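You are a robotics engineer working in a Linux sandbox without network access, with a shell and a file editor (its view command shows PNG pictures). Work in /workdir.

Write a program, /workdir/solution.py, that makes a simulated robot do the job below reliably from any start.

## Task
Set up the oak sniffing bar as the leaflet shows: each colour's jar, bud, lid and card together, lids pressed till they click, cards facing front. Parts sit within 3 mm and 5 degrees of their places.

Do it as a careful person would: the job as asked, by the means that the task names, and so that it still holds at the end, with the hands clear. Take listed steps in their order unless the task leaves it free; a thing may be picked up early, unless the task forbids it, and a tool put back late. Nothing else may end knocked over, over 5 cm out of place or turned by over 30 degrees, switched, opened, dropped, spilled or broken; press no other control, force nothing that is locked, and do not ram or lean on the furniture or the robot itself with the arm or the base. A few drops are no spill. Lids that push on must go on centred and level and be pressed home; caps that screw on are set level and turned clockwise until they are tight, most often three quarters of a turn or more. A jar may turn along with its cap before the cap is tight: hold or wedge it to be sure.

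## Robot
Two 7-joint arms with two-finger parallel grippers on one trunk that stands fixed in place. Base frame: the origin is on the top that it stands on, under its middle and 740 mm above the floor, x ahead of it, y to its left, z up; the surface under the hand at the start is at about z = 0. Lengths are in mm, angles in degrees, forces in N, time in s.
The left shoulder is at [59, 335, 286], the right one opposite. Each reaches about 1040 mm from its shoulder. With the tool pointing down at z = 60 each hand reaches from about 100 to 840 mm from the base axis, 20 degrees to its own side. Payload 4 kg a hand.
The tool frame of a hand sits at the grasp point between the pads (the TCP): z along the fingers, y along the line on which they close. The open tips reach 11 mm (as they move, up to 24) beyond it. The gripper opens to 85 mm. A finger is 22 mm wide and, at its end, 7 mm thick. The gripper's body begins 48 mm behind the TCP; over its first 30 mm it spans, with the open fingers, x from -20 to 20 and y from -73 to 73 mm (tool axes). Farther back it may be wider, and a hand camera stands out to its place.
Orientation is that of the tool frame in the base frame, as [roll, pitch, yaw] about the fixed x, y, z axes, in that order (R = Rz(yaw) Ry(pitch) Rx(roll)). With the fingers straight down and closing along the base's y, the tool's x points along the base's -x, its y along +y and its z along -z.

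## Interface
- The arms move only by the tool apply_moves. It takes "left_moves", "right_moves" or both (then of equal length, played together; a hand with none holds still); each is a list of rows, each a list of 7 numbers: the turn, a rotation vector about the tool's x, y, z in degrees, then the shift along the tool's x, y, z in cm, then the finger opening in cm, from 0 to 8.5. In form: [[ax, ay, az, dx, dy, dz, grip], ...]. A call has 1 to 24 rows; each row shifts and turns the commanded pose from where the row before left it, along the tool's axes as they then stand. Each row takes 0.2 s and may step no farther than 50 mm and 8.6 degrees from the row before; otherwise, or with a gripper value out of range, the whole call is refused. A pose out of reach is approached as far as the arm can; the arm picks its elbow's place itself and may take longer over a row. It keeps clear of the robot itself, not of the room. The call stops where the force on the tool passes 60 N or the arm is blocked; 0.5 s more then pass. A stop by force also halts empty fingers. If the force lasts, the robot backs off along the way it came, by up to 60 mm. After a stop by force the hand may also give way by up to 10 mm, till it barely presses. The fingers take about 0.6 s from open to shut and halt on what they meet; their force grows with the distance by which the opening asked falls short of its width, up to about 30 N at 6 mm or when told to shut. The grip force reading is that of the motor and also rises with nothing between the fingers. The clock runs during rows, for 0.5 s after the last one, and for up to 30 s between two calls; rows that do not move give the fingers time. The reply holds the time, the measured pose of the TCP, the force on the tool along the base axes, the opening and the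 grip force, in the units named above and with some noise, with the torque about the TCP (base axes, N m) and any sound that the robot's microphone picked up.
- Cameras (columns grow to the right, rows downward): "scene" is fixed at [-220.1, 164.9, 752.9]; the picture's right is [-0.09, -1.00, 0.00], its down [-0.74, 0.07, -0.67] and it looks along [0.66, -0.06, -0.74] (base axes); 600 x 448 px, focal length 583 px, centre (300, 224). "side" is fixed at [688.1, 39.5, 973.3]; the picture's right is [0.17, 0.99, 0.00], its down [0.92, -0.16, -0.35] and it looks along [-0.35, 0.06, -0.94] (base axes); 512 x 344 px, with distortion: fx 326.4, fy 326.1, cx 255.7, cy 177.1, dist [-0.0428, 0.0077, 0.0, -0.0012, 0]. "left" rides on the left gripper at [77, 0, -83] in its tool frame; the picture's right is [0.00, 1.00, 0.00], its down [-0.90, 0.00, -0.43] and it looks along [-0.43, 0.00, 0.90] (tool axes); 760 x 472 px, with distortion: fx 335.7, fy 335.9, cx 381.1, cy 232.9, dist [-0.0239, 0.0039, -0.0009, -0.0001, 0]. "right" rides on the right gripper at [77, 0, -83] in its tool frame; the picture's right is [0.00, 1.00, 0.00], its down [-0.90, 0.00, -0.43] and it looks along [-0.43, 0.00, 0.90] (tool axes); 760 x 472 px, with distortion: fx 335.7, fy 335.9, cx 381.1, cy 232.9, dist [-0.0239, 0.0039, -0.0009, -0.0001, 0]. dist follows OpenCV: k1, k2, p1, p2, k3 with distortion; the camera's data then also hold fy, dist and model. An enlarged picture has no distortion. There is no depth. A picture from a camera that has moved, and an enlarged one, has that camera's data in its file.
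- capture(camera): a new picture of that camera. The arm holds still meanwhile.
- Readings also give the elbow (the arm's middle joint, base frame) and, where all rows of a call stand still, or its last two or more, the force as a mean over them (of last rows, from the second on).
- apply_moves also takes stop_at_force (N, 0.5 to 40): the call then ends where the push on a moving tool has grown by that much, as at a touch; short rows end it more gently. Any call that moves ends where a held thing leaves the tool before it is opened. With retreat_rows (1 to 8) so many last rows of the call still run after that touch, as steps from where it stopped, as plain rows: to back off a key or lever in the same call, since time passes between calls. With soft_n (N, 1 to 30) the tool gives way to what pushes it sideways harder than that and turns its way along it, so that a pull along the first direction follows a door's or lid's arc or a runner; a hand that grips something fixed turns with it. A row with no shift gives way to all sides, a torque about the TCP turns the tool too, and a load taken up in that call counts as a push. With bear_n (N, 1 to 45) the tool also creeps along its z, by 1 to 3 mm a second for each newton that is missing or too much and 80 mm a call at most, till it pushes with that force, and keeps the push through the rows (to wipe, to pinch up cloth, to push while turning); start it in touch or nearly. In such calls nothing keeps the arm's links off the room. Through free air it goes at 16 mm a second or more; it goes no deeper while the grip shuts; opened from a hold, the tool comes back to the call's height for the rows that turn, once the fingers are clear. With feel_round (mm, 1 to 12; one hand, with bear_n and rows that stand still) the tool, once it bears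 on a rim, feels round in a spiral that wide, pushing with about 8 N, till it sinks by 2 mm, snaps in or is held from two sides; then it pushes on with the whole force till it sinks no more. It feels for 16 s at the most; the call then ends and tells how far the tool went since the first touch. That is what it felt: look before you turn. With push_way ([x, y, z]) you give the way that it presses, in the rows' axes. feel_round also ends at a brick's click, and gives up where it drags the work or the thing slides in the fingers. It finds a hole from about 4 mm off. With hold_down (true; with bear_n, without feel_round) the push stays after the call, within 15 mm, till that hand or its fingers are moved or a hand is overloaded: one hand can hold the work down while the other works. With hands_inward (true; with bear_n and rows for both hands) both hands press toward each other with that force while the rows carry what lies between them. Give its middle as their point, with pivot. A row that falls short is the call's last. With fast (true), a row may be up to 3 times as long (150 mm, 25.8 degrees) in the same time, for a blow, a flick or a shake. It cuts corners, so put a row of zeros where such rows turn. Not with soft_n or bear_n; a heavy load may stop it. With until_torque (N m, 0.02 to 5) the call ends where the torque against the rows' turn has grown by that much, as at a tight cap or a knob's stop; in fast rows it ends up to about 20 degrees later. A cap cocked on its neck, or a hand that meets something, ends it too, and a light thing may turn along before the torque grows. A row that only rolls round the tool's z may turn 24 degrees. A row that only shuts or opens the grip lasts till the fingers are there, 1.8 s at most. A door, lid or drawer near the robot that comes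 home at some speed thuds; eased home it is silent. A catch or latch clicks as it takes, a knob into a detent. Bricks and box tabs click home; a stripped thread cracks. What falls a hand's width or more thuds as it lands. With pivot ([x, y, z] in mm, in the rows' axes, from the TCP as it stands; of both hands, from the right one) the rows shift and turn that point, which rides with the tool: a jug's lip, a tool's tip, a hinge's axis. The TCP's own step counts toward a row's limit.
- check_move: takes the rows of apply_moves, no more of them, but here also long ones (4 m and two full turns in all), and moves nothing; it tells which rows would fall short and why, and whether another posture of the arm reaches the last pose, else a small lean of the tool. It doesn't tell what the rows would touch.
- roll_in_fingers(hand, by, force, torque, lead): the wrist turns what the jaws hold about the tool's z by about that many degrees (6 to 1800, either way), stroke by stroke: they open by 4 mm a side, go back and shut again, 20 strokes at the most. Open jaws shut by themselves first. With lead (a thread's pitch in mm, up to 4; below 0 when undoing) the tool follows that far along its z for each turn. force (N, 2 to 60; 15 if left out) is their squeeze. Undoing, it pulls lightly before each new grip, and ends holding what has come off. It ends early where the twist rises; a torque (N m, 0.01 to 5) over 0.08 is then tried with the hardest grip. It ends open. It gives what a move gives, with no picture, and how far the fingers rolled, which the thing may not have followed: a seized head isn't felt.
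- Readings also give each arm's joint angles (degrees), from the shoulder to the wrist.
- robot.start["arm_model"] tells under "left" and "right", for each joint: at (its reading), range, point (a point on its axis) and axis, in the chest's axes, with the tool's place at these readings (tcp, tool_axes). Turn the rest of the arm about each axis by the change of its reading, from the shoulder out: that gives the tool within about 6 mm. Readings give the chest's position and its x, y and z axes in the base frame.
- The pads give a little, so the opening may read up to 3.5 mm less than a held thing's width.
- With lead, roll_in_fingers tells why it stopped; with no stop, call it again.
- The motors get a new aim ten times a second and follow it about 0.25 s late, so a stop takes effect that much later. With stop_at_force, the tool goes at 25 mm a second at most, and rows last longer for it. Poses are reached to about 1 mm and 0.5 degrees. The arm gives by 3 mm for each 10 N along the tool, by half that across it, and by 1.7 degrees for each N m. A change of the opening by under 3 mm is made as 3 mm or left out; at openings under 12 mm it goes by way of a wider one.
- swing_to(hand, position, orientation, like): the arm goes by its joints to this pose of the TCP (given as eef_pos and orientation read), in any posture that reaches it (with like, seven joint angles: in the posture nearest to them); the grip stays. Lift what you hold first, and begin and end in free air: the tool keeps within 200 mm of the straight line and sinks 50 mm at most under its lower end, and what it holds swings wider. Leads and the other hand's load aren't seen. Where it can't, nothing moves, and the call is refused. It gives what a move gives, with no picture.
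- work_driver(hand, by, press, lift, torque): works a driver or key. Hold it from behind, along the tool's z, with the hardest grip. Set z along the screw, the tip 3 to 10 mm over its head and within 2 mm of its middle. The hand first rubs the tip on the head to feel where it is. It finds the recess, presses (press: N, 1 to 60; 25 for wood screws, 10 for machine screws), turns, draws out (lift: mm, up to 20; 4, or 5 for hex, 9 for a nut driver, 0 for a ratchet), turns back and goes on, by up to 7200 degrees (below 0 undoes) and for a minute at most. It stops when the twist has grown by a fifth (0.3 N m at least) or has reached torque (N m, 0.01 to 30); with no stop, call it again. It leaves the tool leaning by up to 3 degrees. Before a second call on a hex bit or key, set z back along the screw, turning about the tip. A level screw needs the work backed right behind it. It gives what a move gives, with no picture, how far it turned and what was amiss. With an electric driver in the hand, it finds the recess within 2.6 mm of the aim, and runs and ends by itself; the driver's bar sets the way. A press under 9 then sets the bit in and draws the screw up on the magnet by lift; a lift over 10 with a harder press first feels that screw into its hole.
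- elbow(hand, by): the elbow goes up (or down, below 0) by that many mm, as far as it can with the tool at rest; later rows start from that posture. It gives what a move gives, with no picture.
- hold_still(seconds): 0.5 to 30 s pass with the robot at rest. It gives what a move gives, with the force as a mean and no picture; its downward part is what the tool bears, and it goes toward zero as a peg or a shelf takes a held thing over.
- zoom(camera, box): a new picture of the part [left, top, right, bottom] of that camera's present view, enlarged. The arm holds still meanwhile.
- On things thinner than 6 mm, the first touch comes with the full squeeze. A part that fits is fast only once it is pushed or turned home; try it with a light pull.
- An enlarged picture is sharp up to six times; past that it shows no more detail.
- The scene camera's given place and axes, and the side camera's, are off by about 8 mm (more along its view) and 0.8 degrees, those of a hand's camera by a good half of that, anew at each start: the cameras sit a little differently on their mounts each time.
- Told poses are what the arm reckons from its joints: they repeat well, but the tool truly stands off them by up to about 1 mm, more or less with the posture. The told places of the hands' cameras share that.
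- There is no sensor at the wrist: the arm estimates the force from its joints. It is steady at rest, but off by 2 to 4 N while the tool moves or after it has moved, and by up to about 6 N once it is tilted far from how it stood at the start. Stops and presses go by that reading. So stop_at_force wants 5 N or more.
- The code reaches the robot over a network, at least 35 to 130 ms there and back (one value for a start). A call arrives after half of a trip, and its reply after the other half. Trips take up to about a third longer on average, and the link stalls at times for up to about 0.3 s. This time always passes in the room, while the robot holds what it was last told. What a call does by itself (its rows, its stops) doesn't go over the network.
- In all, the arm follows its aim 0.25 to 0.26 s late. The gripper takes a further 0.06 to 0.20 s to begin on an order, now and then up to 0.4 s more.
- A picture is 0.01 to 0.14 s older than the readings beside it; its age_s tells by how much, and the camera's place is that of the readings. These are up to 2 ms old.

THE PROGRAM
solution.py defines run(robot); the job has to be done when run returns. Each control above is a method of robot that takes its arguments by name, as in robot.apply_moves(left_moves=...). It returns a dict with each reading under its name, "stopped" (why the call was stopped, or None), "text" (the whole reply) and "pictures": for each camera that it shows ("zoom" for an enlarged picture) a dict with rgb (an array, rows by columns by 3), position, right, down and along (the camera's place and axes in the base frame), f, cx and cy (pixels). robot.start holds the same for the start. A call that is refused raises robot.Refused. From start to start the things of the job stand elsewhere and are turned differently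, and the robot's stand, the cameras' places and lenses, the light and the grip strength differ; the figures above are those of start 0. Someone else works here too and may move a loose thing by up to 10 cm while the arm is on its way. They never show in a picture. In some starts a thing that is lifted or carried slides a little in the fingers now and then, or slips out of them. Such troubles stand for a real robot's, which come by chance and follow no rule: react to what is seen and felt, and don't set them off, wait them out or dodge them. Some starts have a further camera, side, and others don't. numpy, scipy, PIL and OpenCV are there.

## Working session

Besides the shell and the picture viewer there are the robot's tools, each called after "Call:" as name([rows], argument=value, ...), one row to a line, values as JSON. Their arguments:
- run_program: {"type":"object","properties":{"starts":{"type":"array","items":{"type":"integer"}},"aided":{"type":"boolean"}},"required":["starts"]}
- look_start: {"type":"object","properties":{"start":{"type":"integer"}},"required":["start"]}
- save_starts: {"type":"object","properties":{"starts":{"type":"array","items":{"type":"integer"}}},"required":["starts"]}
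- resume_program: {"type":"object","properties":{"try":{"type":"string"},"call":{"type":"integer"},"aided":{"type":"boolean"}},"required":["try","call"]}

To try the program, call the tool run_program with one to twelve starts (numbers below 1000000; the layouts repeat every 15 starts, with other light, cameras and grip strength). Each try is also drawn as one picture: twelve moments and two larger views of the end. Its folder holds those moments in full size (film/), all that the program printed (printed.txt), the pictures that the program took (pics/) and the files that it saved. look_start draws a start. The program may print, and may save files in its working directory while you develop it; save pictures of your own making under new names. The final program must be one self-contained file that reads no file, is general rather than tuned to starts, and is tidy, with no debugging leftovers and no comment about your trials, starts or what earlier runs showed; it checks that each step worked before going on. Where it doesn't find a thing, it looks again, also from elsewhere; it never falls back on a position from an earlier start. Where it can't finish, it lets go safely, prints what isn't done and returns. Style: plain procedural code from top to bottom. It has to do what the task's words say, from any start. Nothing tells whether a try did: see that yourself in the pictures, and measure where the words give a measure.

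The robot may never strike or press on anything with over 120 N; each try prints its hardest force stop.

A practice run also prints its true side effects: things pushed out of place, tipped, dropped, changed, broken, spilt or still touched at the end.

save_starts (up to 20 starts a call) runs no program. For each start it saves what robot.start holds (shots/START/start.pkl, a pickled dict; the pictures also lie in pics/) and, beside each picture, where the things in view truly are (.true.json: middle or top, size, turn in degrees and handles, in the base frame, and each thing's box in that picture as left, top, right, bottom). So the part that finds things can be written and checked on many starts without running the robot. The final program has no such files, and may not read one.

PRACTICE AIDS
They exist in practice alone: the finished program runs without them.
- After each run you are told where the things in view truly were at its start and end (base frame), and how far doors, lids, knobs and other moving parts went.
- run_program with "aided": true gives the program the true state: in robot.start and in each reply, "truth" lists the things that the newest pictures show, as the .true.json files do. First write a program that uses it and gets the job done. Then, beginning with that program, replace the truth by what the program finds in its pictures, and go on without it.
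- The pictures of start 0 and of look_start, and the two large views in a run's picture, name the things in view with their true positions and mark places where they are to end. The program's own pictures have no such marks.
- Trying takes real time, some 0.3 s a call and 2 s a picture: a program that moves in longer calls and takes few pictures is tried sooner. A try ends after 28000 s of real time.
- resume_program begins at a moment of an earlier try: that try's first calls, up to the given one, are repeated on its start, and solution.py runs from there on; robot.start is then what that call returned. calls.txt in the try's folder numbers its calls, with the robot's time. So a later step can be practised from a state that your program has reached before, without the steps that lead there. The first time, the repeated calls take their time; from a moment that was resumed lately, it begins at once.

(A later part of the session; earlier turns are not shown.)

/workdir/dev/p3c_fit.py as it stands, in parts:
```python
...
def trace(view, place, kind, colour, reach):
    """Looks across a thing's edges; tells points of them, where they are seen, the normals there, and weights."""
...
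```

```bash
cd /workdir && sed -n '362,412p' runs/104_start78/trace.txt | cut -c1-215; ls runs/104_start78 runs/104_start78/pics | head -30
```

```text
362 set_opening<let_go_of_bud<put<set_up r [296.9 -61.4  88.1 116.3  -9.8  -0.4] gap 23.7/0.1 ask 23.6 F[-0.2, -1.3, 0.5] q[12, 31, -38, 123, 20, 28, -127]   
363 shift<lift<let_go_of_bud<put r [296.7 -61.6  91.  116.3  -9.8  -0.4] gap 23.7/0.1 ask 23.6 F[-0.6, 0.2, -1.6] q[11, 31, -38, 123, 20, 29, -127]   
364 set_opening<let_go_of_bud<put<set_up r [296.8 -61.5  90.9 116.3  -9.8  -0.4] gap 20.7/0.1 ask 20.4 F[-0.9, -0.1, -1.6] q[11, 31, -38, 123, 20, 29, -127]   
365 shift<lift<put<set_up r [296.3 -60.9 151.8 116.3  -9.7  -0.5] gap 20.7/0.1 ask 20.4 F[-1.5, -0.7, -0.4] q[4, 24, -47, 118, 13, 40, -122]   
366 look<set_up<attempt<run r [296.3 -60.9 151.8 116.3  -9.7  -0.5] gap 20.7/0.1 ask 20.4 F[-1.5, -0.7, -0.4] q[4, 24, -47, 118, 13, 40, -122]   
367 approach<look_down<portray<set_up r [296.3 -60.9 151.8 116.3  -9.7  -0.5] gap 20.7/0.1 ask 85.0 F[-1.5, -0.7, -0.4] q[4, 24, -47, 118, 13, 40, -122]   every row is in reach
368 follow<approach<look_down<portray r [ 316.5 -433.   178.1  -96.2   -0.1   -0.3] gap 85.1/0.0 ask 85.0 F[-2.6, 0.3, 0.4] q[-78, 55, -105, 125, 53, 81, 35]   
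369 follow<approach<look_down<portray r [ 317.1 -448.3  179.7  -89.9    0.    -0.3] gap 85.1/0.1 ask 85.0 F[-2.0, 1.8, -0.1] q[-80, 57, -106, 124, 54, 84, 43]   
370 look<look_down<portray<set_up r [ 317.1 -448.3  179.7  -89.9    0.    -0.3] gap 85.1/0.1 ask 85.0 F[-2.0, 1.8, -0.1] q[-80, 57, -106, 124, 54, 84, 43]   
371 portray<set_up<attempt<run r [ 317.1 -448.3  179.7  -89.9    0.    -0.3] gap 85.1/0.1 ask 85.0 F[-2.0, 1.8, -0.1] q[-80, 57, -106, 124, 54, 84, 43]   
372 approach<reach_for<fetch<fetch r [ 317.1 -448.3  179.7  -89.9    0.    -0.3] gap 85.1/0.1 ask 31.0 F[-2.0, 1.8, -0.1] q[-80, 57, -106, 124, 54, 84, 43]   every row is in reach
373 follow<approach<reach_for<fetch r [ 316.9 -373.5  121.  -138.6   -0.1    0.1] gap 31.4/0.0 ask 31.0 F[-0.9, -2.4, 2.1] q[-65, 45, -86, 133, 55, 59, -15]   
374 look<reach_for<fetch<fetch r [ 316.9 -373.5  121.  -138.6   -0.1    0.1] gap 31.4/0.0 ask 31.0 F[-0.9, -2.4, 2.1] q[-65, 45, -86, 133, 55, 59, -15]   
375 shift<settle<reach_for<fetch r [ 315.7 -372.3   62.4 -137.1   -0.1   -0.2] gap 31.4/0.0 ask 31.0 F[-1.9, -0.2, 0.4] q[-57, 50, -74, 137, 69, 52, -23]   
376 shift<settle<reach_for<fetch r [ 316.4 -374.    63.9 -136.6    0.1    0.3] gap 31.4/0.1 ask 31.0 F[-0.3, -1.4, -0.3] q[-58, 49, -74, 138, 69, 51, -23]   
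377 shift<settle<reach_for<fetch r [ 316.5 -374.    62.6 -137.1    0.3   -0.4] gap 31.4/0.0 ask 31.0 F[-1.7, -1.2, 0.8] q[-58, 50, -74, 137, 69, 51, -23]   
378 shift<settle<reach_for<fetch r [ 317.  -372.9   62.6 -137.1   -0.1   -0.1] gap 31.4/0.1 ask 31.0 F[-0.6, -0.5, 0.8] q[-57, 50, -74, 137, 69, 52, -23]   
379 shift<settle<reach_for<fetch r [ 315.5 -373.7   63.7 -136.6    0.2    0.3] gap 31.4/0.1 ask 31.0 F[-0.2, -1.3, 0.9] q[-58, 49, -74, 138, 69, 51, -23]   
380 look<reach_for<fetch<fetch r [ 315.5 -373.7   63.7 -136.6    0.2    0.3] gap 31.4/0.1 ask 31.0 F[-0.2, -1.3, 0.9] q[-58, 49, -74, 138, 69, 51, -23]   
381 shift<settle<reach_for<fetch r [ 316.9 -373.8   62.5 -136.6   -0.1   -0.1] gap 31.4/0.1 ask 31.0 F[-0.8, -2.8, 1.2] q[-58, 50, -74, 137, 69, 52, -23]   
382 shift<settle<reach_for<fetch r [ 315.6 -373.4   63.2 -136.6   -0.1   -0.1] gap 31.4/0.1 ask 31.0 F[-0.5, -0.7, 0.5] q[-58, 50, -74, 137, 69, 52, -23]   
383 shift<settle<reach_for<fetch r [ 315.8 -373.6   62.7 -136.1   -0.1   -0.1] gap 31.4/0.0 ask 31.0 F[-1.4, -0.2, 1.4] q[-58, 50, -74, 137, 69, 52, -22]   
384 shift<lower<lower<feel_ground r [ 316.3 -373.5   27.6 -136.1   -0.1   -0.1] gap 31.4/0.6 ask 31.0 F[-2.8, -2.0, 1.4] q[-54, 54, -67, 139, 79, 50, -30] stopped in row 14 (right hand): the force on the tool change
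385 shift<pinch<fetch<fetch r [ 316.1 -373.7   32.  -136.1   -0.1   -0.1] gap 31.4/0.1 ask 31.0 F[-1.9, -1.1, -1.0] q[-54, 54, -68, 139, 78, 50, -29]   
386 set_opening<pinch<fetch<fetch r [ 315.7 -373.5   31.7 -136.1    0.1    0.3] gap 25.5/0.2 ask 26.0 F[-2.2, 0.2, 0.0] q[-54, 54, -68, 139, 79, 50, -30]   
387 shift<settle<pinch<fetch r [ 317.  -373.9   35.7 -136.1   -0.1   -0.1] gap 25.5/0.0 ask 26.0 F[-2.7, -1.0, -0.8] q[-54, 53, -69, 138, 76, 50, -28]   
388 set_opening<pinch<fetch<fetch r [ 316.7 -373.7   35.5 -136.1   -0.1   -0.1] gap 21.5/0.1 ask 21.6 F[-3.1, -1.1, -0.1] q[-54, 53, -69, 138, 76, 50, -28]   
389 set_opening<pinch<fetch<fetch r [ 316.7 -373.7   35.6 -136.1   -0.1   -0.1] gap 21.8/0.6 ask 21.5 F[-2.9, -1.1, -0.3] q[-54, 53, -69, 138, 76, 50, -28]   
390 set_opening<pinch<fetch<fetch r [ 316.7 -373.6   36.1 -136.1   -0.1   -0.1] gap 21.1/0.6 ask 21.4 F[-1.2, -0.5, 0.4] q[-54, 53, -69, 138, 76, 50, -28]   
391 set_opening<pinch<fetch<fetch r [ 316.7 -373.6   36.5 -136.2   -0.1   -0.1] gap 21.1/0.7 ask 21.2 F[-2.8, 0.0, 0.8] q[-55, 53, -69, 138, 76, 50, -28]   
392 set_opening<pinch<fetch<fetch r [ 316.7 -373.8   36.5 -136.2   -0.1   -0.2] gap 21.1/0.5 ask 21.1 F[-2.6, -1.4, 0.3] q[-55, 53, -69, 138, 76, 50, -28]   
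393 set_opening<pinch<fetch<fetch r [ 316.5 -373.5   36.8 -136.2   -0.1   -0.3] gap 19.6/0.8 ask 21.0 F[-3.6, -1.4, 0.3] q[-55, 53, -69, 138, 76, 50, -28] stopped in row 4 (right hand): the held thing left the tool;
394 set_opening<pinch<fetch<fetch r [ 316.7 -373.5   36.9 -136.2   -0.1   -0.2] gap 20.4/0.7 ask 20.9 F[-3.2, -1.4, 0.6] q[-55, 53, -69, 138, 76, 50, -28]   
395 set_opening<pinch<fetch<fetch r [ 316.8 -373.7   37.5 -136.2   -0.1   -0.2] gap 20.7/0.2 ask 20.7 F[-3.4, -1.2, 0.4] q[-55, 53, -69, 138, 76, 50, -28]   
396 set_opening<pinch<fetch<fetch r [ 316.9 -373.7   37.4 -136.2   -0.1   -0.2] gap 20.7/0.8 ask 20.6 F[-2.3, -1.4, 5.3] q[-55, 53, -69, 138, 76, 50, -28]   
397 set_opening<pinch<fetch<fetch r [ 316.9 -373.7   37.5 -136.2   -0.1   -0.2] gap 20.7/0.1 ask 20.5 F[-2.2, -2.0, -0.4] q[-55, 53, -69, 138, 76, 50, -28]   
398 set_opening<pinch<fetch<fetch r [ 334.2 -370.3   45.9 -135.5    1.6    1.5] gap 43.7/0.0 ask 20.4 F[-1.1, -0.4, -0.6] q[-55, 52, -70, 137, 76, 50, -27] stopped in row 4 (right hand): the force on the tool passed
399 set_opening<pinch<fetch<fetch r [ 334.2 -370.4   45.9 -135.5    1.6    1.6] gap 20.4/0.1 ask 20.2 F[-1.6, -0.5, 0.3] q[-55, 52, -70, 137, 76, 50, -27]  thud, thud 
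400 set_opening<pinch<fetch<fetch r [ 334.2 -370.4   45.8 -135.5    1.6    1.6] gap 20.4/0.0 ask 20.1 F[-1.3, -0.8, 0.3] q[-55, 52, -70, 137, 76, 50, -27]   
401 set_opening<pinch<fetch<fetch r [ 334.2 -370.4   45.8 -135.5    1.6    1.6] gap 20.4/0.1 ask 20.0 F[-1.4, -0.6, 0.3] q[-55, 52, -70, 137, 76, 50, -27]   
402 set_opening<pinch<fetch<fetch r [ 334.2 -370.4   45.7 -135.5    1.6    1.6] gap 19.6/0.0 ask 19.9 F[-1.3, -0.8, 0.3] q[-55, 52, -70, 137, 76, 50, -27]   
403 shift<keeps_hold<keeps_hold<pinch r [ 333.7 -370.9   50.8 -135.5    1.7    1.6] gap 19.6/0.1 ask 19.9 F[-2.2, -1.3, -1.2] q[-55, 51, -71, 137, 75, 50, -26]   
404 keeps_hold<pinch<fetch<fetch r [ 333.6 -370.8   50.6 -135.5    1.7    1.6] gap 19.6/0.0 ask 19.9 F[-2.1, -1.4, -1.3] q[-55, 51, -71, 137, 75, 50, -26]   
405 shift<pinch<fetch<fetch r [ 316.3 -373.3   36.1 -135.9    0.1   -0.1] gap 19.6/0.0 ask 19.9 F[1.0, -0.8, 1.4] q[-55, 53, -69, 139, 76, 50, -28]   
406 set_opening<pinch<fetch<fetch r [ 316.2 -373.1   36.  -135.9    0.    -0.1] gap 26.3/0.2 ask 26.0 F[0.9, -1.0, 1.3] q[-55, 53, -69, 139, 77, 50, -28]   
407 shift<settle<pinch<fetch r [ 317.  -374.6   36.1 -135.9    0.    -0.1] gap 26.3/0.1 ask 26.0 F[-0.5, -0.9, 1.4] q[-55, 53, -69, 139, 76, 50, -28]   
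408 shift<settle<pinch<fetch r [ 315.8 -372.7   36.  -136.4   -0.4    0.1] gap 26.3/0.0 ask 26.0 F[-0.9, -0.6, 0.3] q[-54, 53, -69, 139, 76, 50, -29]   
409 shift<settle<pinch<fetch r [ 317.  -373.8   35.9 -136.2    0.1   -0.1] gap 26.3/0.0 ask 26.0 F[-1.3, -1.9, -1.3] q[-55, 53, -69, 139, 77, 50, -28]   
410 shift<lift<free_hand<free_hand r [ 316.7 -373.4   95.7 -135.9    0.1   -0.1] gap 26.3/0.0 ask 26.0 F[-1.4, -0.6, -2.0] q[-62, 46, -81, 135, 60, 55, -16]   
411 approach<look_down<find_again<set_up r [ 316.7 -373.4   95.7 -135.9    0.1   -0.1] gap 26.3/0.0 ask 85.0 F[-1.4, -0.6, -2.0] q[-62, 46, -81, 135, 60, 55, -16]   every row is in reach
412 follow<approach<look_down<find_again r [ 316.6 -373.7  259.6  150.     0.     0. ] gap 85.1/0.0 ask 85.0 F[-1.5, -0.4, 0.2] q[-93, 20, -101, 117, 21, 68, -47]   
runs/104_start78:
calls.txt
film
film.png
log.pkl
pics
printed.txt
said.txt
solution.py
trace.txt

runs/104_start78/pics:
000_left.json
000_left.png
000_right.json
000_right.png
000_scene.json
000_scene.png
000_side.json
000_side.png
011_right.json
011_right.png
016_right.json
016_right.png
024_left.json
024_left.png
029_left.json
029_left.png
033_left.json
033_left.png
```

```bash
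cd /workdir && grep -l "passed its limit\|passed its lim" runs/*/trace.txt; grep -H "tool passed" runs/*/trace.txt | cut -c1-260; grep -n -B8 -A3 "tool passed" runs/100_start78/trace.txt | cut -c1-215
```

```text
runs/042_start3/trace.txt:14 shift<run<<module><_run_code r [ 338.5 -142.    85.  -149.9    0.2    0. ] gap 21.6/0.1 ask 21.2 F[-0.8, -0.4, 2.5] stopped in row 2 (right hand): the force on the tool passed   
runs/042_start3/trace.txt:16 shift<run<<module><_run_code r [ 338.7 -141.2   84.9 -149.9    0.2   -0.1] gap 21.6/0.1 ask 21.2 F[1.1, -0.5, 4.2] stopped in row 5 (right hand): the force on the tool passed   
runs/047_start3/trace.txt:1669 go<run<<module><_run_code r [ 317.5 -369.8   44.2 -133.6   -0.1   -0.1] gap 13.6/0.0 ask 13.4 F[0.2, -1.8, -0.4] stopped in row 4 (right hand): the force on the tool passed   
runs/062_start27/trace.txt:567 set_opening<pinch<pinch<fetch r [ 496.5 -320.5   45.1  -11.4   -9.9   -0.1] gap 12.2/0.1 ask 12.4 F[1.3, -1.8, 0.0] q[-3, 35, -8, 117, 24, 19, 142] stopped in row 4 (right hand): the force on the tool passed   
runs/063_start15/trace.txt:387 set_opening<run<<module><_run_code l [ 92.7  51.   46.  145.1 -10.3   0.1] gap 12.0/0.1 ask 12.3 F[-1.6, -1.2, 2.0] q[63, 32, -16, 129, 3, 27, -46] stopped in row 4 (left hand): the force on the tool passed i  
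runs/066_start43/trace.txt:833 shift<settle<run<<module> r [ 421.7 -214.6   37.3 -134.4    0.9   26.6] gap 25.5/0.1 ask 25.6 F[1.9, 0.2, 0.0] q[-5, 70, -75, 126, 91, 92, -73] stopped in row 1 (right hand): the force on the tool passed   
runs/066_start43/trace.txt:1043 shift<settle<run<<module> r [ 412.8 -206.5   45.4 -136.1    1.4   26.8] gap 25.2/0.0 ask 25.6 F[-0.1, -1.3, -0.2] q[-3, 68, -74, 126, 88, 90, -76] stopped in row 2 (right hand): the force on the tool passed   
runs/066_start43/trace.txt:1045 shift<settle<run<<module> r [ 413.3 -206.9   46.3 -136.1    1.7   27.3] gap 25.2/0.1 ask 25.6 F[0.6, 1.2, 0.3] q[-3, 67, -74, 126, 88, 90, -76] stopped in row 2 (right hand): the force on the tool passed   
runs/071_start44/trace.txt:185 set_opening<let_go_of_bud<run<<module> r [366.  -61.8  78.3 -29.9  -0.1   0.3] gap 12.8/0.0 ask 12.4 F[-0.4, -1.6, 0.2] q[0, 56, -71, 110, 62, 63, 52] stopped in row 2 (right hand): the force on the tool passed   
runs/072_start24/trace.txt:497 set_opening<pinch<pinch<fetch r [ 476.8 -342.1   35.  -137.6    0.1   -0.4] gap 20.8/0.1 ask 20.9 F[0.8, -0.6, 0.3] q[-32, 49, -47, 110, 51, 44, -2] stopped in row 4 (right hand): the force on the tool passed   
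runs/095_start68/trace.txt:545 shift<settle<aim<insert r [241.3  16.4 152.9 -37.2   0.4   0.3] gap 0.0/32.6 ask 0.0 F[1.7, 0.3, 5.4] q[21, 36, -61, 109, 38, 57, 42] stopped in row 1 (right hand): the force on the tool passed   
runs/096_start18/trace.txt:1308 set_opening<_run<run<<module> r [ 441.8 -430.8   32.1 -141.2   -0.3    0.1] gap 20.4/0.0 ask 20.7 F[0.8, -0.5, -1.2] q[-54, 59, -65, 114, 68, 57, -8] stopped in row 4 (right hand): the force on the tool passed   
runs/100_start78/trace.txt:318 set_opening<pinch<fetch<fetch r [ 314.3 -372.9   36.3 -137.6    0.2   -0.3] gap 20.4/0.0 ask 20.6 F[-1.0, -0.4, -0.6] q[-43, 38, -45, 139, 67, 28, -17] stopped in row 4 (right hand): the force on the tool passed   
runs/104_start78/trace.txt:398 set_opening<pinch<fetch<fetch r [ 334.2 -370.3   45.9 -135.5    1.6    1.5] gap 43.7/0.0 ask 20.4 F[-1.1, -0.4, -0.6] q[-55, 52, -70, 137, 76, 50, -27] stopped in row 4 (right hand): the force on the tool passed   
310-310 set_opening<pinch<fetch<fetch r [ 314.9 -372.7   36.5 -137.6    0.3   -0.2] gap 21.5/0.8 ask 21.6 F[-1.5, -0.7, -3.0] q[-43, 38, -45, 139, 67, 28, -18]   
311-311 set_opening<pinch<fetch<fetch r [ 314.9 -372.8   36.  -137.6    0.3   -0.2] gap 21.5/0.0 ask 21.5 F[-2.2, 0.3, -2.3] q[-43, 38, -45, 139, 68, 28, -18]   
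312-312 set_opening<pinch<fetch<fetch r [ 314.8 -372.7   36.1 -137.6    0.3   -0.2] gap 21.8/0.6 ask 21.4 F[-2.1, 0.5, -1.5] q[-43, 38, -45, 139, 67, 28, -18]   
313-313 set_opening<pinch<fetch<fetch r [ 314.8 -372.8   36.1 -137.6    0.3   -0.2] gap 21.8/0.1 ask 21.2 F[-2.6, 0.1, -1.7] q[-43, 38, -45, 139, 67, 28, -18]   
314-314 set_opening<pinch<fetch<fetch r [ 314.8 -372.7   36.2 -137.6    0.3   -0.2] gap 20.7/0.3 ask 21.1 F[-1.8, -0.8, -0.7] q[-43, 38, -45, 139, 67, 28, -18]   
315-315 set_opening<pinch<fetch<fetch r [ 314.8 -372.7   36.3 -137.6    0.3   -0.3] gap 21.1/0.3 ask 21.0 F[-2.1, -1.2, -1.6] q[-43, 38, -45, 139, 67, 28, -18]   
316-316 set_opening<pinch<fetch<fetch r [ 314.9 -372.8   36.3 -137.6    0.2   -0.3] gap 21.1/0.5 ask 20.9 F[-3.2, 0.7, -0.9] q[-43, 38, -45, 139, 67, 28, -17]   
317-317 set_opening<pinch<fetch<fetch r [ 314.7 -372.7   36.2 -137.6    0.2   -0.3] gap 21.1/0.6 ask 20.7 F[-3.6, 0.7, -1.1] q[-43, 38, -45, 139, 67, 28, -18]   
318:318 set_opening<pinch<fetch<fetch r [ 314.3 -372.9   36.3 -137.6    0.2   -0.3] gap 20.4/0.0 ask 20.6 F[-1.0, -0.4, -0.6] q[-43, 38, -45, 139, 67, 28, -17] stopped in row 4 (right hand): the force on the tool pa
319-319 set_opening<pinch<fetch<fetch r [ 314.3 -372.9   36.4 -137.6    0.2   -0.3] gap 20.4/1.0 ask 20.5 F[-1.1, -0.5, -0.6] q[-43, 38, -45, 139, 67, 28, -18]   
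320-320 set_opening<pinch<fetch<fetch r [ 314.2 -372.8   36.4 -137.6    0.2   -0.3] gap 20.7/0.2 ask 20.4 F[-1.3, -0.5, -0.2] q[-43, 38, -45, 139, 67, 28, -17]   
321-321 set_opening<pinch<fetch<fetch r [ 314.2 -372.7   36.6 -137.5    0.2   -0.3] gap 20.7/0.6 ask 20.2 F[-1.0, -0.6, 0.7] q[-43, 38, -45, 139, 67, 28, -17]   
```

```bash
cd /workdir && for x in 047_start3:1669 062_start27:567 063_start15:387 071_start44:185 072_start24:497 095_start68:545 096_start18:1308 100_start78:318 104_start78:398; do r=${x%:*}; n=${x#*:}; echo "== $x"; grep -h "passed its" runs/$r/calls.txt | cut -c1-330; sed -n "$((n-3)),$((n+1))p" runs/$r/trace.txt | sed 's/ q\[.*\]//' | cut -c1-150; done; head -3 runs/104_start78/calls.txt | cut -c1-300
```

```text
== 047_start3:1669
1666 go<run<<module><_run_code r [ 316.7 -369.9   43.3 -134.1   -0.1   -0.2] gap 14.0/0.3 ask 13.8 F[1.5, -0.8, -2.1]   
1667 go<run<<module><_run_code r [ 316.7 -369.9   43.2 -134.1   -0.1   -0.2] gap 13.6/1.0 ask 13.6 F[1.5, -0.9, -2.2]   
1668 go<run<<module><_run_code r [ 316.7 -369.9   43.2 -134.1   -0.1   -0.2] gap 13.6/0.7 ask 13.5 F[1.6, -0.8, -2.3]   
1669 go<run<<module><_run_code r [ 317.5 -369.8   44.2 -133.6   -0.1   -0.1] gap 13.6/0.0 ask 13.4 F[0.2, -1.8, -0.4] stopped in row 4 (right hand): t
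1670 go<run<<module><_run_code r [ 317.5 -369.8   44.1 -133.6   -0.1   -0.1] gap 13.6/0.1 ask 13.2 F[0.3, -1.7, -0.9]   
== 062_start27:567
564 set_opening<pinch<pinch<fetch r [ 498.1 -320.    44.6  -11.4  -10.    -0.1] gap 13.3/0.1 ask 12.8 F[2.2, -0.5, 0.1]   
565 set_opening<pinch<pinch<fetch r [ 498.1 -320.1   45.1  -11.4  -10.    -0.1] gap 12.2/0.0 ask 12.6 F[2.8, -1.2, 0.9]   
566 set_opening<pinch<pinch<fetch r [ 498.  -320.1   45.   -11.9  -10.    -0.1] gap 12.2/0.0 ask 12.5 F[2.9, -2.1, 0.6]   
567 set_opening<pinch<pinch<fetch r [ 496.5 -320.5   45.1  -11.4   -9.9   -0.1] gap 12.2/0.1 ask 12.4 F[1.3, -1.8, 0.0] stopped in row 4 (right hand):
568 set_opening<pinch<pinch<fetch r [ 497.  -320.    44.8  -11.3   -9.9   -0.2] gap 12.2/0.1 ask 12.2 F[1.4, -1.3, 0.9]   
== 063_start15:387
384 set_opening<run<<module><_run_code l [ 93.   50.7  45.3 145.1 -10.3   0.1] gap 12.8/0.0 ask 12.7 F[-0.5, -0.5, 0.5]   
385 set_opening<run<<module><_run_code l [ 93.   50.8  45.3 145.1 -10.3   0.1] gap 12.8/0.4 ask 12.6 F[-0.4, -0.4, 0.5]   
386 set_opening<run<<module><_run_code l [ 93.1  50.6  45.7 145.1 -10.3   0.1] gap 12.0/0.7 ask 12.4 F[-0.6, -1.0, 1.0]   
387 set_opening<run<<module><_run_code l [ 92.7  51.   46.  145.1 -10.3   0.1] gap 12.0/0.1 ask 12.3 F[-1.6, -1.2, 2.0] stopped in row 4 (left hand): 
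388 set_opening<run<<module><_run_code l [ 92.8  50.9  46.1 145.1 -10.3   0.1] gap 12.0/0.0 ask 12.2 F[-1.4, -0.8, 1.7]   
== 071_start44:185
182 shift<run<<module><_run_code r [366.7 -61.7  75.5 -29.9   0.    0.2] gap 12.4/1.1 ask 12.4 F[-1.6, 0.2, 2.0]   
183 set_opening<let_go_of_bud<run<<module> r [366.6 -61.8  74.9 -29.9   0.    0.2] gap 14.4/0.0 ask 15.6 F[-1.3, 0.7, -0.1]   
184 shift<lift<let_go_of_bud<run r [366.3 -62.2  78.1 -29.9  -0.1   0.2] gap 14.4/0.1 ask 15.6 F[-1.0, 0.2, -1.9]   
185 set_opening<let_go_of_bud<run<<module> r [366.  -61.8  78.3 -29.9  -0.1   0.3] gap 12.8/0.0 ask 12.4 F[-0.4, -1.6, 0.2] stopped in row 2 (right ha
186 shift<lift<run<<module> r [366.2 -61.7 108.3 -29.9  -0.1   0.3] gap 12.8/0.0 ask 12.4 F[-1.0, 0.2, -1.8]   
== 072_start24:497
494 set_opening<pinch<pinch<fetch r [ 477.4 -343.    35.5 -137.7    0.1   -0.1] gap 22.0/0.4 ask 21.3 F[0.4, -2.5, -0.1]   
495 set_opening<pinch<pinch<fetch r [ 477.4 -342.9   34.9 -137.7    0.1   -0.2] gap 21.2/0.7 ask 21.2 F[0.4, -3.2, -0.6]   
496 set_opening<pinch<pinch<fetch r [ 477.4 -342.9   35.  -137.7    0.1   -0.1] gap 21.6/0.6 ask 21.1 F[0.4, -3.2, -0.6]   
497 set_opening<pinch<pinch<fetch r [ 476.8 -342.1   35.  -137.6    0.1   -0.4] gap 20.8/0.1 ask 20.9 F[0.8, -0.6, 0.3] stopped in row 4 (right hand):
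498 set_opening<pinch<pinch<fetch r [ 477.3 -342.2   36.1 -137.6    0.1   -0.3] gap 20.8/0.0 ask 20.8 F[0.9, -1.2, -0.4]   
== 095_start68:545
542 shift<settle<aim<insert r [240.8  15.5 152.6 -37.1   0.    0.5] gap 0.0/32.3 ask 0.0 F[3.9, -0.6, 29.5]   
543 shift<settle<aim<insert r [240.9  15.3 152.4 -37.2   0.2   0.4] gap 0.0/32.9 ask 0.0 F[4.8, -1.9, 39.9]   
544 shift<settle<aim<insert r [241.5  15.9 152.3 -37.3   0.4   0.4] gap 0.0/32.7 ask 0.0 F[5.9, -3.0, 52.5]   
545 shift<settle<aim<insert r [241.3  16.4 152.9 -37.2   0.4   0.3] gap 0.0/32.6 ask 0.0 F[1.7, 0.3, 5.4] stopped in row 1 (right hand): the force on 
546 set_opening<free_hand<free_hand<attempt r [241.2  16.3 152.8 -37.2   0.3   0.4] gap 18.0/0.1 ask 18.0 F[1.8, 0.5, 5.2]   
== 096_start18:1308
1305 set_opening<_run<run<<module> r [ 441.3 -432.    30.8 -141.2   -0.3    0.1] gap 21.8/0.0 ask 21.1 F[1.5, 0.3, -0.8]   
1306 set_opening<_run<run<<module> r [ 441.3 -432.    30.7 -141.2   -0.3    0.1] gap 21.1/0.0 ask 21.0 F[1.6, 0.3, -0.8]   
1307 set_opening<_run<run<<module> r [ 441.5 -432.3   31.4 -141.2   -0.3    0.1] gap 20.4/0.2 ask 20.9 F[0.9, 0.0, -1.2]   
1308 set_opening<_run<run<<module> r [ 441.8 -430.8   32.1 -141.2   -0.3    0.1] gap 20.4/0.0 ask 20.7 F[0.8, -0.5, -1.2] stopped in row 4 (right hand
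1309 set_opening<_run<run<<module> r [ 441.8 -430.9   32.1 -141.2   -0.3    0.1] gap 20.4/0.1 ask 20.6 F[0.8, -0.6, -1.2]   
== 100_start78:318
315 set_opening<pinch<fetch<fetch r [ 314.8 -372.7   36.3 -137.6    0.3   -0.3] gap 21.1/0.3 ask 21.0 F[-2.1, -1.2, -1.6]   
316 set_opening<pinch<fetch<fetch r [ 314.9 -372.8   36.3 -137.6    0.2   -0.3] gap 21.1/0.5 ask 20.9 F[-3.2, 0.7, -0.9]   
317 set_opening<pinch<fetch<fetch r [ 314.7 -372.7   36.2 -137.6    0.2   -0.3] gap 21.1/0.6 ask 20.7 F[-3.6, 0.7, -1.1]   
318 set_opening<pinch<fetch<fetch r [ 314.3 -372.9   36.3 -137.6    0.2   -0.3] gap 20.4/0.0 ask 20.6 F[-1.0, -0.4, -0.6] stopped in row 4 (right hand
319 set_opening<pinch<fetch<fetch r [ 314.3 -372.9   36.4 -137.6    0.2   -0.3] gap 20.4/1.0 ask 20.5 F[-1.1, -0.5, -0.6]   
== 104_start78:398
395 set_opening<pinch<fetch<fetch r [ 316.8 -373.7   37.5 -136.2   -0.1   -0.2] gap 20.7/0.2 ask 20.7 F[-3.4, -1.2, 0.4]   
396 set_opening<pinch<fetch<fetch r [ 316.9 -373.7   37.4 -136.2   -0.1   -0.2] gap 20.7/0.8 ask 20.6 F[-2.3, -1.4, 5.3]   
397 set_opening<pinch<fetch<fetch r [ 316.9 -373.7   37.5 -136.2   -0.1   -0.2] gap 20.7/0.1 ask 20.5 F[-2.2, -2.0, -0.4]   
398 set_opening<pinch<fetch<fetch r [ 334.2 -370.3   45.9 -135.5    1.6    1.5] gap 43.7/0.0 ask 20.4 F[-1.1, -0.4, -0.6] stopped in row 4 (right hand
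399 set_opening<pinch<fetch<fetch r [ 334.2 -370.4   45.9 -135.5    1.6    1.6] gap 20.4/0.1 ask 20.2 F[-1.6, -0.5, 0.3]  thud, thud 
1 1.4 s apply_moves
2 3.0 s apply_moves
3 3.8 s apply_moves
```

```bash
cd /workdir && python3 - <<'E'
import glob,re,collections
tot=collections.Counter()
for f in sorted(glob.glob('runs/*/trace.txt')):
    for l in open(f):
        if re.match(r'\d+ (set_opening|go)<',l):
            m=re.search(r'gap ([\d.-]+)/([\d.-]+) ask ([\d.]+)',l)
            if not m: continue
            g,ff,a=map(float,m.groups())
            if 10<=a<=13.6: k='shoulder'
            elif 19.5<=a<=21.7: k='side'
            else: continue
            tot[k,'pinch' in l,ff>.25]+=1
print(tot)
E
cat dev/pinches.py; sed -n '175,262p' runs/104_start78/trace.txt | sed 's/ q\[.*\]//; s/<fetch//g' | cut -c1-140
```

```text
Counter({('shoulder', True, False): 2056, ('shoulder', False, False): 1831, ('side', True, True): 733, ('shoulder', True, True): 648, ('shoulder', False, True): 538, ('side', False, False): 522, ('side', True, False): 346, ('side', False, True): 284})
import sys,re
for run in sys.argv[1:]:
    cur=[]
    for l in open(f'/workdir/runs/{run}/trace.txt'):
        m=re.search(r'gap ([\d.]+)/([\d.]+) ask ([\d.]+)',l); n=l.split()[0]; fn=l.split()[1]
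        P=[float(x) for x in re.search(r'\[([^\]]*)\]',l).group(1).split()]
        if fn.startswith('set_opening<pinch') and float(m[3])<15: cur.append((float(m[3]),float(m[2]),P,'!' if 'passed' in l or 'left the' in l else ''))
        elif 'hold_still' in fn or 'keeps_hold' in fn.split('<')[0]:
            if cur:
                print(run[9:],'p%d'%cur[0][2][4],'a%.1f'%cur[-1][0],''.join(('%x'%min(15,round(c[1]*5)))+c[3] for c in cur),'-> f',m[2],' z',''.join('%x'%max(0,min(15,round((c[2][2]-cur[0][2][2])*10))) for c in cur)); cur=[]
175 look<reach_for r [ 335.3 -415.5   63.1 -165.4   -0.2   -0.3] gap 30.7/0.2 ask 31.0 F[-1.2, -1.5, 1.5]   
176 shift<settle<reach_for r [ 334.7 -416.9   63.  -164.5    0.    -0.1] gap 30.7/0.1 ask 31.0 F[-1.2, -1.2, 0.4]   
177 shift<settle<reach_for r [ 334.8 -415.8   62.4 -164.5   -0.1   -0.1] gap 30.7/0.1 ask 31.0 F[-1.7, -1.7, 0.6]   
178 shift<lower<lower<feel_ground r [ 335.2 -415.6   27.4 -164.5   -0.1   -0.1] gap 30.7/0.0 ask 31.0 F[-1.3, -0.1, 1.9] stopped in row 15 (
179 shift<pinch r [ 335.2 -415.8   31.7 -164.5    0.    -0.1] gap 30.7/0.0 ask 31.0 F[-1.0, -2.8, -0.2]   
180 set_opening<pinch r [ 335.3 -415.7   31.5 -164.5    0.    -0.1] gap 26.3/0.0 ask 26.0 F[-1.2, -2.8, -0.2]   
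181 shift<settle<pinch r [ 335.4 -415.8   45.1 -164.5    0.    -0.1] gap 26.3/0.0 ask 26.0 F[-1.5, -2.3, -2.3]   
182 set_opening<pinch r [ 335.4 -415.8   44.9 -164.5    0.    -0.1] gap 13.7/0.1 ask 13.5 F[-1.6, -2.5, -2.0]   
183 set_opening<pinch r [ 335.4 -415.8   44.9 -164.5    0.    -0.1] gap 13.7/0.1 ask 13.4 F[-1.4, -2.4, -2.3]   
184 set_opening<pinch r [ 335.4 -415.8   44.9 -164.5    0.    -0.1] gap 13.3/0.1 ask 13.2 F[-1.6, -2.4, -2.2]   
185 set_opening<pinch r [ 335.4 -415.8   44.9 -164.5    0.    -0.1] gap 13.3/0.1 ask 13.1 F[-1.4, -2.3, -2.1]   
186 set_opening<pinch r [ 335.4 -415.8   44.9 -164.5    0.    -0.1] gap 13.3/0.0 ask 13.0 F[-1.3, -2.5, -2.3]   
187 set_opening<pinch r [ 335.4 -415.8   44.9 -164.5    0.    -0.1] gap 12.6/0.0 ask 12.9 F[-1.5, -2.6, -2.2]   
188 set_opening<pinch r [ 335.4 -415.8   44.9 -164.5    0.    -0.1] gap 12.6/0.1 ask 12.8 F[-1.5, -2.5, -1.8]   
189 set_opening<pinch r [ 335.4 -415.8   44.9 -164.5    0.    -0.1] gap 12.6/0.0 ask 12.6 F[-1.6, -2.6, -1.9]   
190 set_opening<pinch r [ 335.4 -415.7   44.9 -164.5    0.    -0.1] gap 12.6/0.0 ask 12.5 F[-1.5, -2.5, -1.7]   
191 set_opening<pinch r [ 335.4 -415.8   44.9 -164.5    0.    -0.1] gap 12.6/0.0 ask 12.4 F[-1.3, -2.5, -1.9]   
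192 set_opening<pinch r [ 335.4 -415.8   44.9 -164.5    0.    -0.1] gap 12.6/0.0 ask 12.2 F[-1.5, -2.5, -1.9]   
193 set_opening<pinch r [ 335.4 -415.8   44.9 -164.5    0.    -0.1] gap 12.6/0.3 ask 12.1 F[-1.7, -2.5, -1.6]   
194 set_opening<pinch r [ 335.4 -415.7   44.9 -164.5    0.    -0.1] gap 12.6/0.1 ask 12.0 F[-1.7, -2.6, -1.6]   
195 set_opening<pinch r [ 335.5 -415.7   45.3 -164.5    0.    -0.1] gap 11.5/0.7 ask 11.9 F[-2.0, -2.2, -0.6]   
196 set_opening<pinch r [ 335.4 -415.8   45.4 -164.5    0.    -0.1] gap 11.5/0.5 ask 11.8 F[-1.7, -1.6, -1.6]   
197 set_opening<pinch r [ 335.4 -415.8   45.5 -164.5    0.    -0.1] gap 11.5/0.3 ask 11.6 F[-1.6, -1.6, -1.5]   
198 set_opening<pinch r [ 335.4 -415.9   45.4 -164.5    0.    -0.1] gap 11.5/0.2 ask 11.5 F[-1.9, -1.9, -1.8]   
199 set_opening<pinch r [ 335.4 -415.9   45.4 -164.5    0.    -0.1] gap 11.5/0.1 ask 11.4 F[-1.6, -1.7, -2.1]   
200 set_opening<pinch r [ 335.1 -415.8   46.  -164.5    0.    -0.1] gap 10.7/0.1 ask 11.2 F[-1.6, -2.4, -0.9]   
201 set_opening<pinch r [ 335.  -415.5   45.8 -164.6    0.    -0.1] gap 11.1/0.2 ask 11.1 F[-2.2, -2.3, 0.8]   
202 set_opening<pinch r [ 334.7 -415.4   45.8 -164.5    0.    -0.1] gap 11.1/0.8 ask 11.0 F[-2.8, -2.3, -0.4]   
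203 set_opening<pinch r [ 334.9 -415.4   45.7 -164.5    0.    -0.1] gap 11.1/0.3 ask 10.9 F[-1.3, -2.2, 0.5]   
204 set_opening<pinch r [ 335.1 -415.5   45.8 -164.5    0.    -0.1] gap 10.4/0.2 ask 10.8 F[-1.1, 0.3, 2.0]   
205 set_opening<pinch r [ 335.2 -415.5   46.2 -164.6    0.    -0.2] gap 10.4/0.9 ask 10.6 F[-0.4, -1.0, 0.7]   
206 set_opening<pinch r [ 335.2 -415.4   45.7 -164.6    0.    -0.2] gap 10.7/1.3 ask 10.5 F[-2.0, -0.3, 0.8]   
207 shift<keeps_hold<keeps_hold<pinch r [ 334.6 -415.5   50.1 -164.6   -0.1   -0.1] gap 10.4/0.0 ask 10.5 F[-0.9, -1.9, -2.4]   
208 keeps_hold<pinch r [ 334.7 -415.4   50.  -164.6   -0.1   -0.2] gap 10.4/0.0 ask 10.5 F[-1.0, -1.8, -2.6]   
209 set_opening<free_hand<free_hand<attempt r [ 334.7 -415.4   49.9 -164.6   -0.1   -0.2] gap 28.5/0.0 ask 28.4 F[-1.0, -1.8, -2.5]   
210 shift<lift<free_hand<free_hand r [ 335.  -415.1  110.8 -164.6    0.    -0.1] gap 28.5/0.0 ask 28.4 F[-3.0, -1.4, -1.6]   
211 approach<look_down<find_again<set_up r [ 335.  -415.1  110.8 -164.6    0.    -0.1] gap 28.5/0.0 ask 85.0 F[-3.0, -1.4, -1.6]   every row
212 follow<approach<look_down<find_again r [ 335.2 -414.2  259.8  149.9    0.4    0.1] gap 84.7/0.1 ask 85.0 F[-2.0, -1.1, -1.1]   
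213 look<look_down<find_again<set_up r [ 335.2 -414.2  259.8  149.9    0.4    0.1] gap 84.7/0.1 ask 85.0 F[-2.0, -1.1, -1.1]   
214 approach<look_down<find_again<set_up r [ 335.2 -414.2  259.8  149.9    0.4    0.1] gap 84.7/0.1 ask 85.0 F[-2.0, -1.1, -1.1]   every row
215 follow<approach<look_down<find_again r [271.4 -74.9 175.8 -49.3   0.2  -0.5] gap 84.7/0.1 ask 85.0 F[-2.1, -0.9, 0.1]   
216 follow<approach<look_down<find_again r [252.   28.3 150.2  -0.1   0.5  -0.1] gap 84.7/0.1 ask 85.0 F[-0.7, -2.3, 1.7]   
217 look<look_down<find_again<set_up r [252.   28.3 150.2  -0.1   0.5  -0.1] gap 84.7/0.1 ask 85.0 F[-0.7, -2.3, 1.7]   
218 approach<reach_for r [252.   28.3 150.2  -0.1   0.5  -0.1] gap 84.7/0.1 ask 31.0 F[-0.7, -2.3, 1.7]   every row is in reach
219 follow<approach<reach_for r [ 332.5 -397.6  117.7 -170.6    0.6   -0.3] gap 31.4/0.2 ask 31.0 F[-2.8, -0.4, -2.4]   
220 follow<approach<reach_for r [ 335.6 -415.6  116.2 -177.6    0.    -0.3] gap 31.4/0.1 ask 31.0 F[0.0, -0.8, 0.2]   
221 look<reach_for r [ 335.6 -415.6  116.2 -177.6    0.    -0.3] gap 31.4/0.1 ask 31.0 F[0.0, -0.8, 0.2]   
222 shift<settle<reach_for r [ 333.7 -416.2   59.2 -165.4    0.1    0.2] gap 31.4/0.0 ask 31.0 F[-0.5, -3.1, 1.5]   
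223 look<reach_for r [ 333.7 -416.2   59.2 -165.4    0.1    0.2] gap 31.4/0.0 ask 31.0 F[-0.5, -3.1, 1.5]   
224 shift<settle<reach_for r [ 332.2 -416.9   59.3 -162.9    0.2    0.2] gap 31.4/0.1 ask 31.0 F[-0.4, -1.2, -0.4]   
225 shift<lower<lower<feel_ground r [ 332.6 -416.6   27.4 -162.4    0.1    0.1] gap 31.4/0.1 ask 31.0 F[-2.0, -1.1, 0.7] stopped in row 13 (
226 shift<lift r [ 331.7 -416.9   57.6 -162.4    0.2    0.2] gap 31.4/0.1 ask 31.0 F[-0.5, -1.3, -0.7]   
227 approach<reach_for r [ 331.7 -416.9   57.6 -162.4    0.2    0.2] gap 31.4/0.1 ask 31.0 F[-0.5, -1.3, -0.7]   every row is in reach
228 follow<approach<reach_for r [ 332.6 -416.2  120.8 -163.    -0.2    0. ] gap 31.4/0.1 ask 31.0 F[0.2, -2.2, -3.1]   
229 look<reach_for r [ 332.6 -416.2  120.8 -163.    -0.2    0. ] gap 31.4/0.1 ask 31.0 F[0.2, -2.2, -3.1]   
230 shift<settle<reach_for r [ 335.2 -416.    63.4 -164.    -0.1   -0.5] gap 31.4/0.2 ask 31.0 F[-2.7, -0.7, 0.7]   
231 look<reach_for r [ 335.2 -416.    63.4 -164.    -0.1   -0.5] gap 31.4/0.2 ask 31.0 F[-2.7, -0.7, 0.7]   
232 shift<settle<reach_for r [ 335.  -416.    63.3 -163.     0.1    0.2] gap 31.4/0.1 ask 31.0 F[-1.8, -1.5, 0.4]   
233 shift<settle<reach_for r [ 333.8 -416.9   63.2 -162.5    0.1    0.2] gap 31.4/0.0 ask 31.0 F[-1.7, -1.1, -0.2]   
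234 shift<settle<reach_for r [ 334.5 -415.1   62.8 -163.     0.1    0.2] gap 31.4/0.0 ask 31.0 F[-2.3, -0.7, 0.0]   
235 shift<settle<reach_for r [ 334.4 -416.3   62.9 -163.    -0.3   -0.1] gap 31.4/0.0 ask 31.0 F[-1.4, -0.3, -1.2]   
236 shift<lower<lower<feel_ground r [ 334.5 -416.3   27.4 -162.9   -0.3   -0. ] gap 31.1/0.0 ask 31.0 F[-1.9, -2.8, 2.2] stopped in row 14 (
237 shift<pinch r [ 334.3 -416.3   32.2 -163.    -0.3    0. ] gap 31.4/0.0 ask 31.0 F[-3.0, -1.3, -1.5]   
238 set_opening<pinch r [ 334.3 -416.3   31.7 -162.9   -0.1   -0.4] gap 26.3/0.1 ask 26.0 F[-2.5, -2.0, -0.6]   
239 shift<settle<pinch r [ 334.7 -416.5   35.3 -162.9   -0.4    0.1] gap 26.3/0.0 ask 26.0 F[-1.2, -0.5, -1.5]   
240 set_opening<pinch r [ 334.8 -416.6   35.6 -163.    -0.4    0.1] gap 21.5/0.8 ask 21.6 F[-0.7, -1.1, -2.2]   
241 set_opening<pinch r [ 334.5 -416.3   35.8 -163.    -0.4    0.1] gap 21.5/0.0 ask 21.5 F[-1.0, -1.1, -2.1]   
242 set_opening<pinch r [ 334.7 -416.4   36.1 -163.    -0.4    0. ] gap 21.5/0.0 ask 21.4 F[-2.0, -0.9, -1.2]   
243 set_opening<pinch r [ 334.6 -416.5   36.1 -163.    -0.4    0. ] gap 21.8/0.0 ask 21.2 F[-1.8, -1.2, -1.3]   
244 set_opening<pinch r [ 334.9 -416.5   35.3 -163.    -0.4    0. ] gap 20.7/0.0 ask 21.1 F[-1.6, -1.1, -1.5]   
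245 set_opening<pinch r [ 334.8 -416.5   35.2 -163.    -0.4    0. ] gap 20.7/0.2 ask 21.0 F[-1.6, -1.1, -1.5]   
246 set_opening<pinch r [ 334.8 -416.6   35.3 -163.    -0.4    0. ] gap 20.7/0.4 ask 20.9 F[-1.3, -1.0, -1.5]   
247 set_opening<pinch r [ 334.8 -416.6   35.2 -163.    -0.4    0. ] gap 20.7/1.1 ask 20.7 F[-0.6, -2.2, -1.1]   
248 set_opening<pinch r [ 334.8 -416.7   35.2 -163.    -0.4    0. ] gap 21.1/0.3 ask 20.6 F[-1.3, -2.1, -0.8]   
249 set_opening<pinch r [ 334.8 -416.7   35.3 -163.    -0.4    0. ] gap 21.1/0.2 ask 20.5 F[-1.1, -2.3, -0.6]   
250 set_opening<pinch r [ 334.8 -416.8   35.4 -163.    -0.4    0. ] gap 20.4/0.4 ask 20.4 F[-0.4, -3.0, -0.7]   
251 set_opening<pinch r [ 334.7 -416.8   35.4 -163.    -0.4    0. ] gap 20.4/0.6 ask 20.2 F[-0.7, -2.7, -0.6]   
252 set_opening<pinch r [ 334.7 -416.9   35.5 -163.    -0.4    0. ] gap 20.7/0.2 ask 20.1 F[-0.6, -2.9, -0.4]   
253 set_opening<pinch r [ 334.7 -417.    35.5 -163.    -0.4    0. ] gap 20.0/0.8 ask 20.0 F[-1.0, -2.8, -0.8]   
254 set_opening<pinch r [ 334.7 -417.    35.5 -163.    -0.4    0. ] gap 20.0/0.4 ask 19.9 F[-1.0, -2.9, -0.6]   
255 shift<keeps_hold<keeps_hold<pinch r [ 334.8 -416.6   40.4 -163.    -0.4    0. ] gap 20.0/0.0 ask 19.9 F[-2.0, -2.5, -1.7]   
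256 keeps_hold<pinch r [ 334.8 -416.5   40.4 -163.    -0.4    0. ] gap 20.0/0.4 ask 19.9 F[-1.7, -2.7, -1.8]   
257 shift<pinch r [ 334.4 -416.7   36.2 -163.    -0.4    0. ] gap 20.0/0.5 ask 19.9 F[-1.8, -3.8, 0.7]   
258 set_opening<pinch r [ 334.4 -416.6   36.3 -162.5   -0.4    0. ] gap 25.9/0.0 ask 26.0 F[-2.1, -2.7, 0.5]   
259 shift<settle<pinch r [ 334.6 -415.4   35.2 -163.     0.     0.2] gap 25.9/0.0 ask 26.0 F[-2.4, -3.0, 0.6]   
260 shift<lift<free_hand<free_hand r [ 334.9 -416.    95.3 -163.     0.1    0.3] gap 25.9/0.0 ask 26.0 F[0.9, -1.5, -1.8]   
261 approach<look_down<find_again<set_up r [ 334.9 -416.    95.3 -163.     0.1    0.3] gap 25.9/0.0 ask 85.0 F[0.9, -1.5, -1.8]   every row 
262 follow<approach<look_down<find_again r [ 335.1 -415.6  259.3  150.1   -0.4   -0.2] gap 85.1/0.0 ask 85.0 F[-1.6, -1.5, -0.6]   
```

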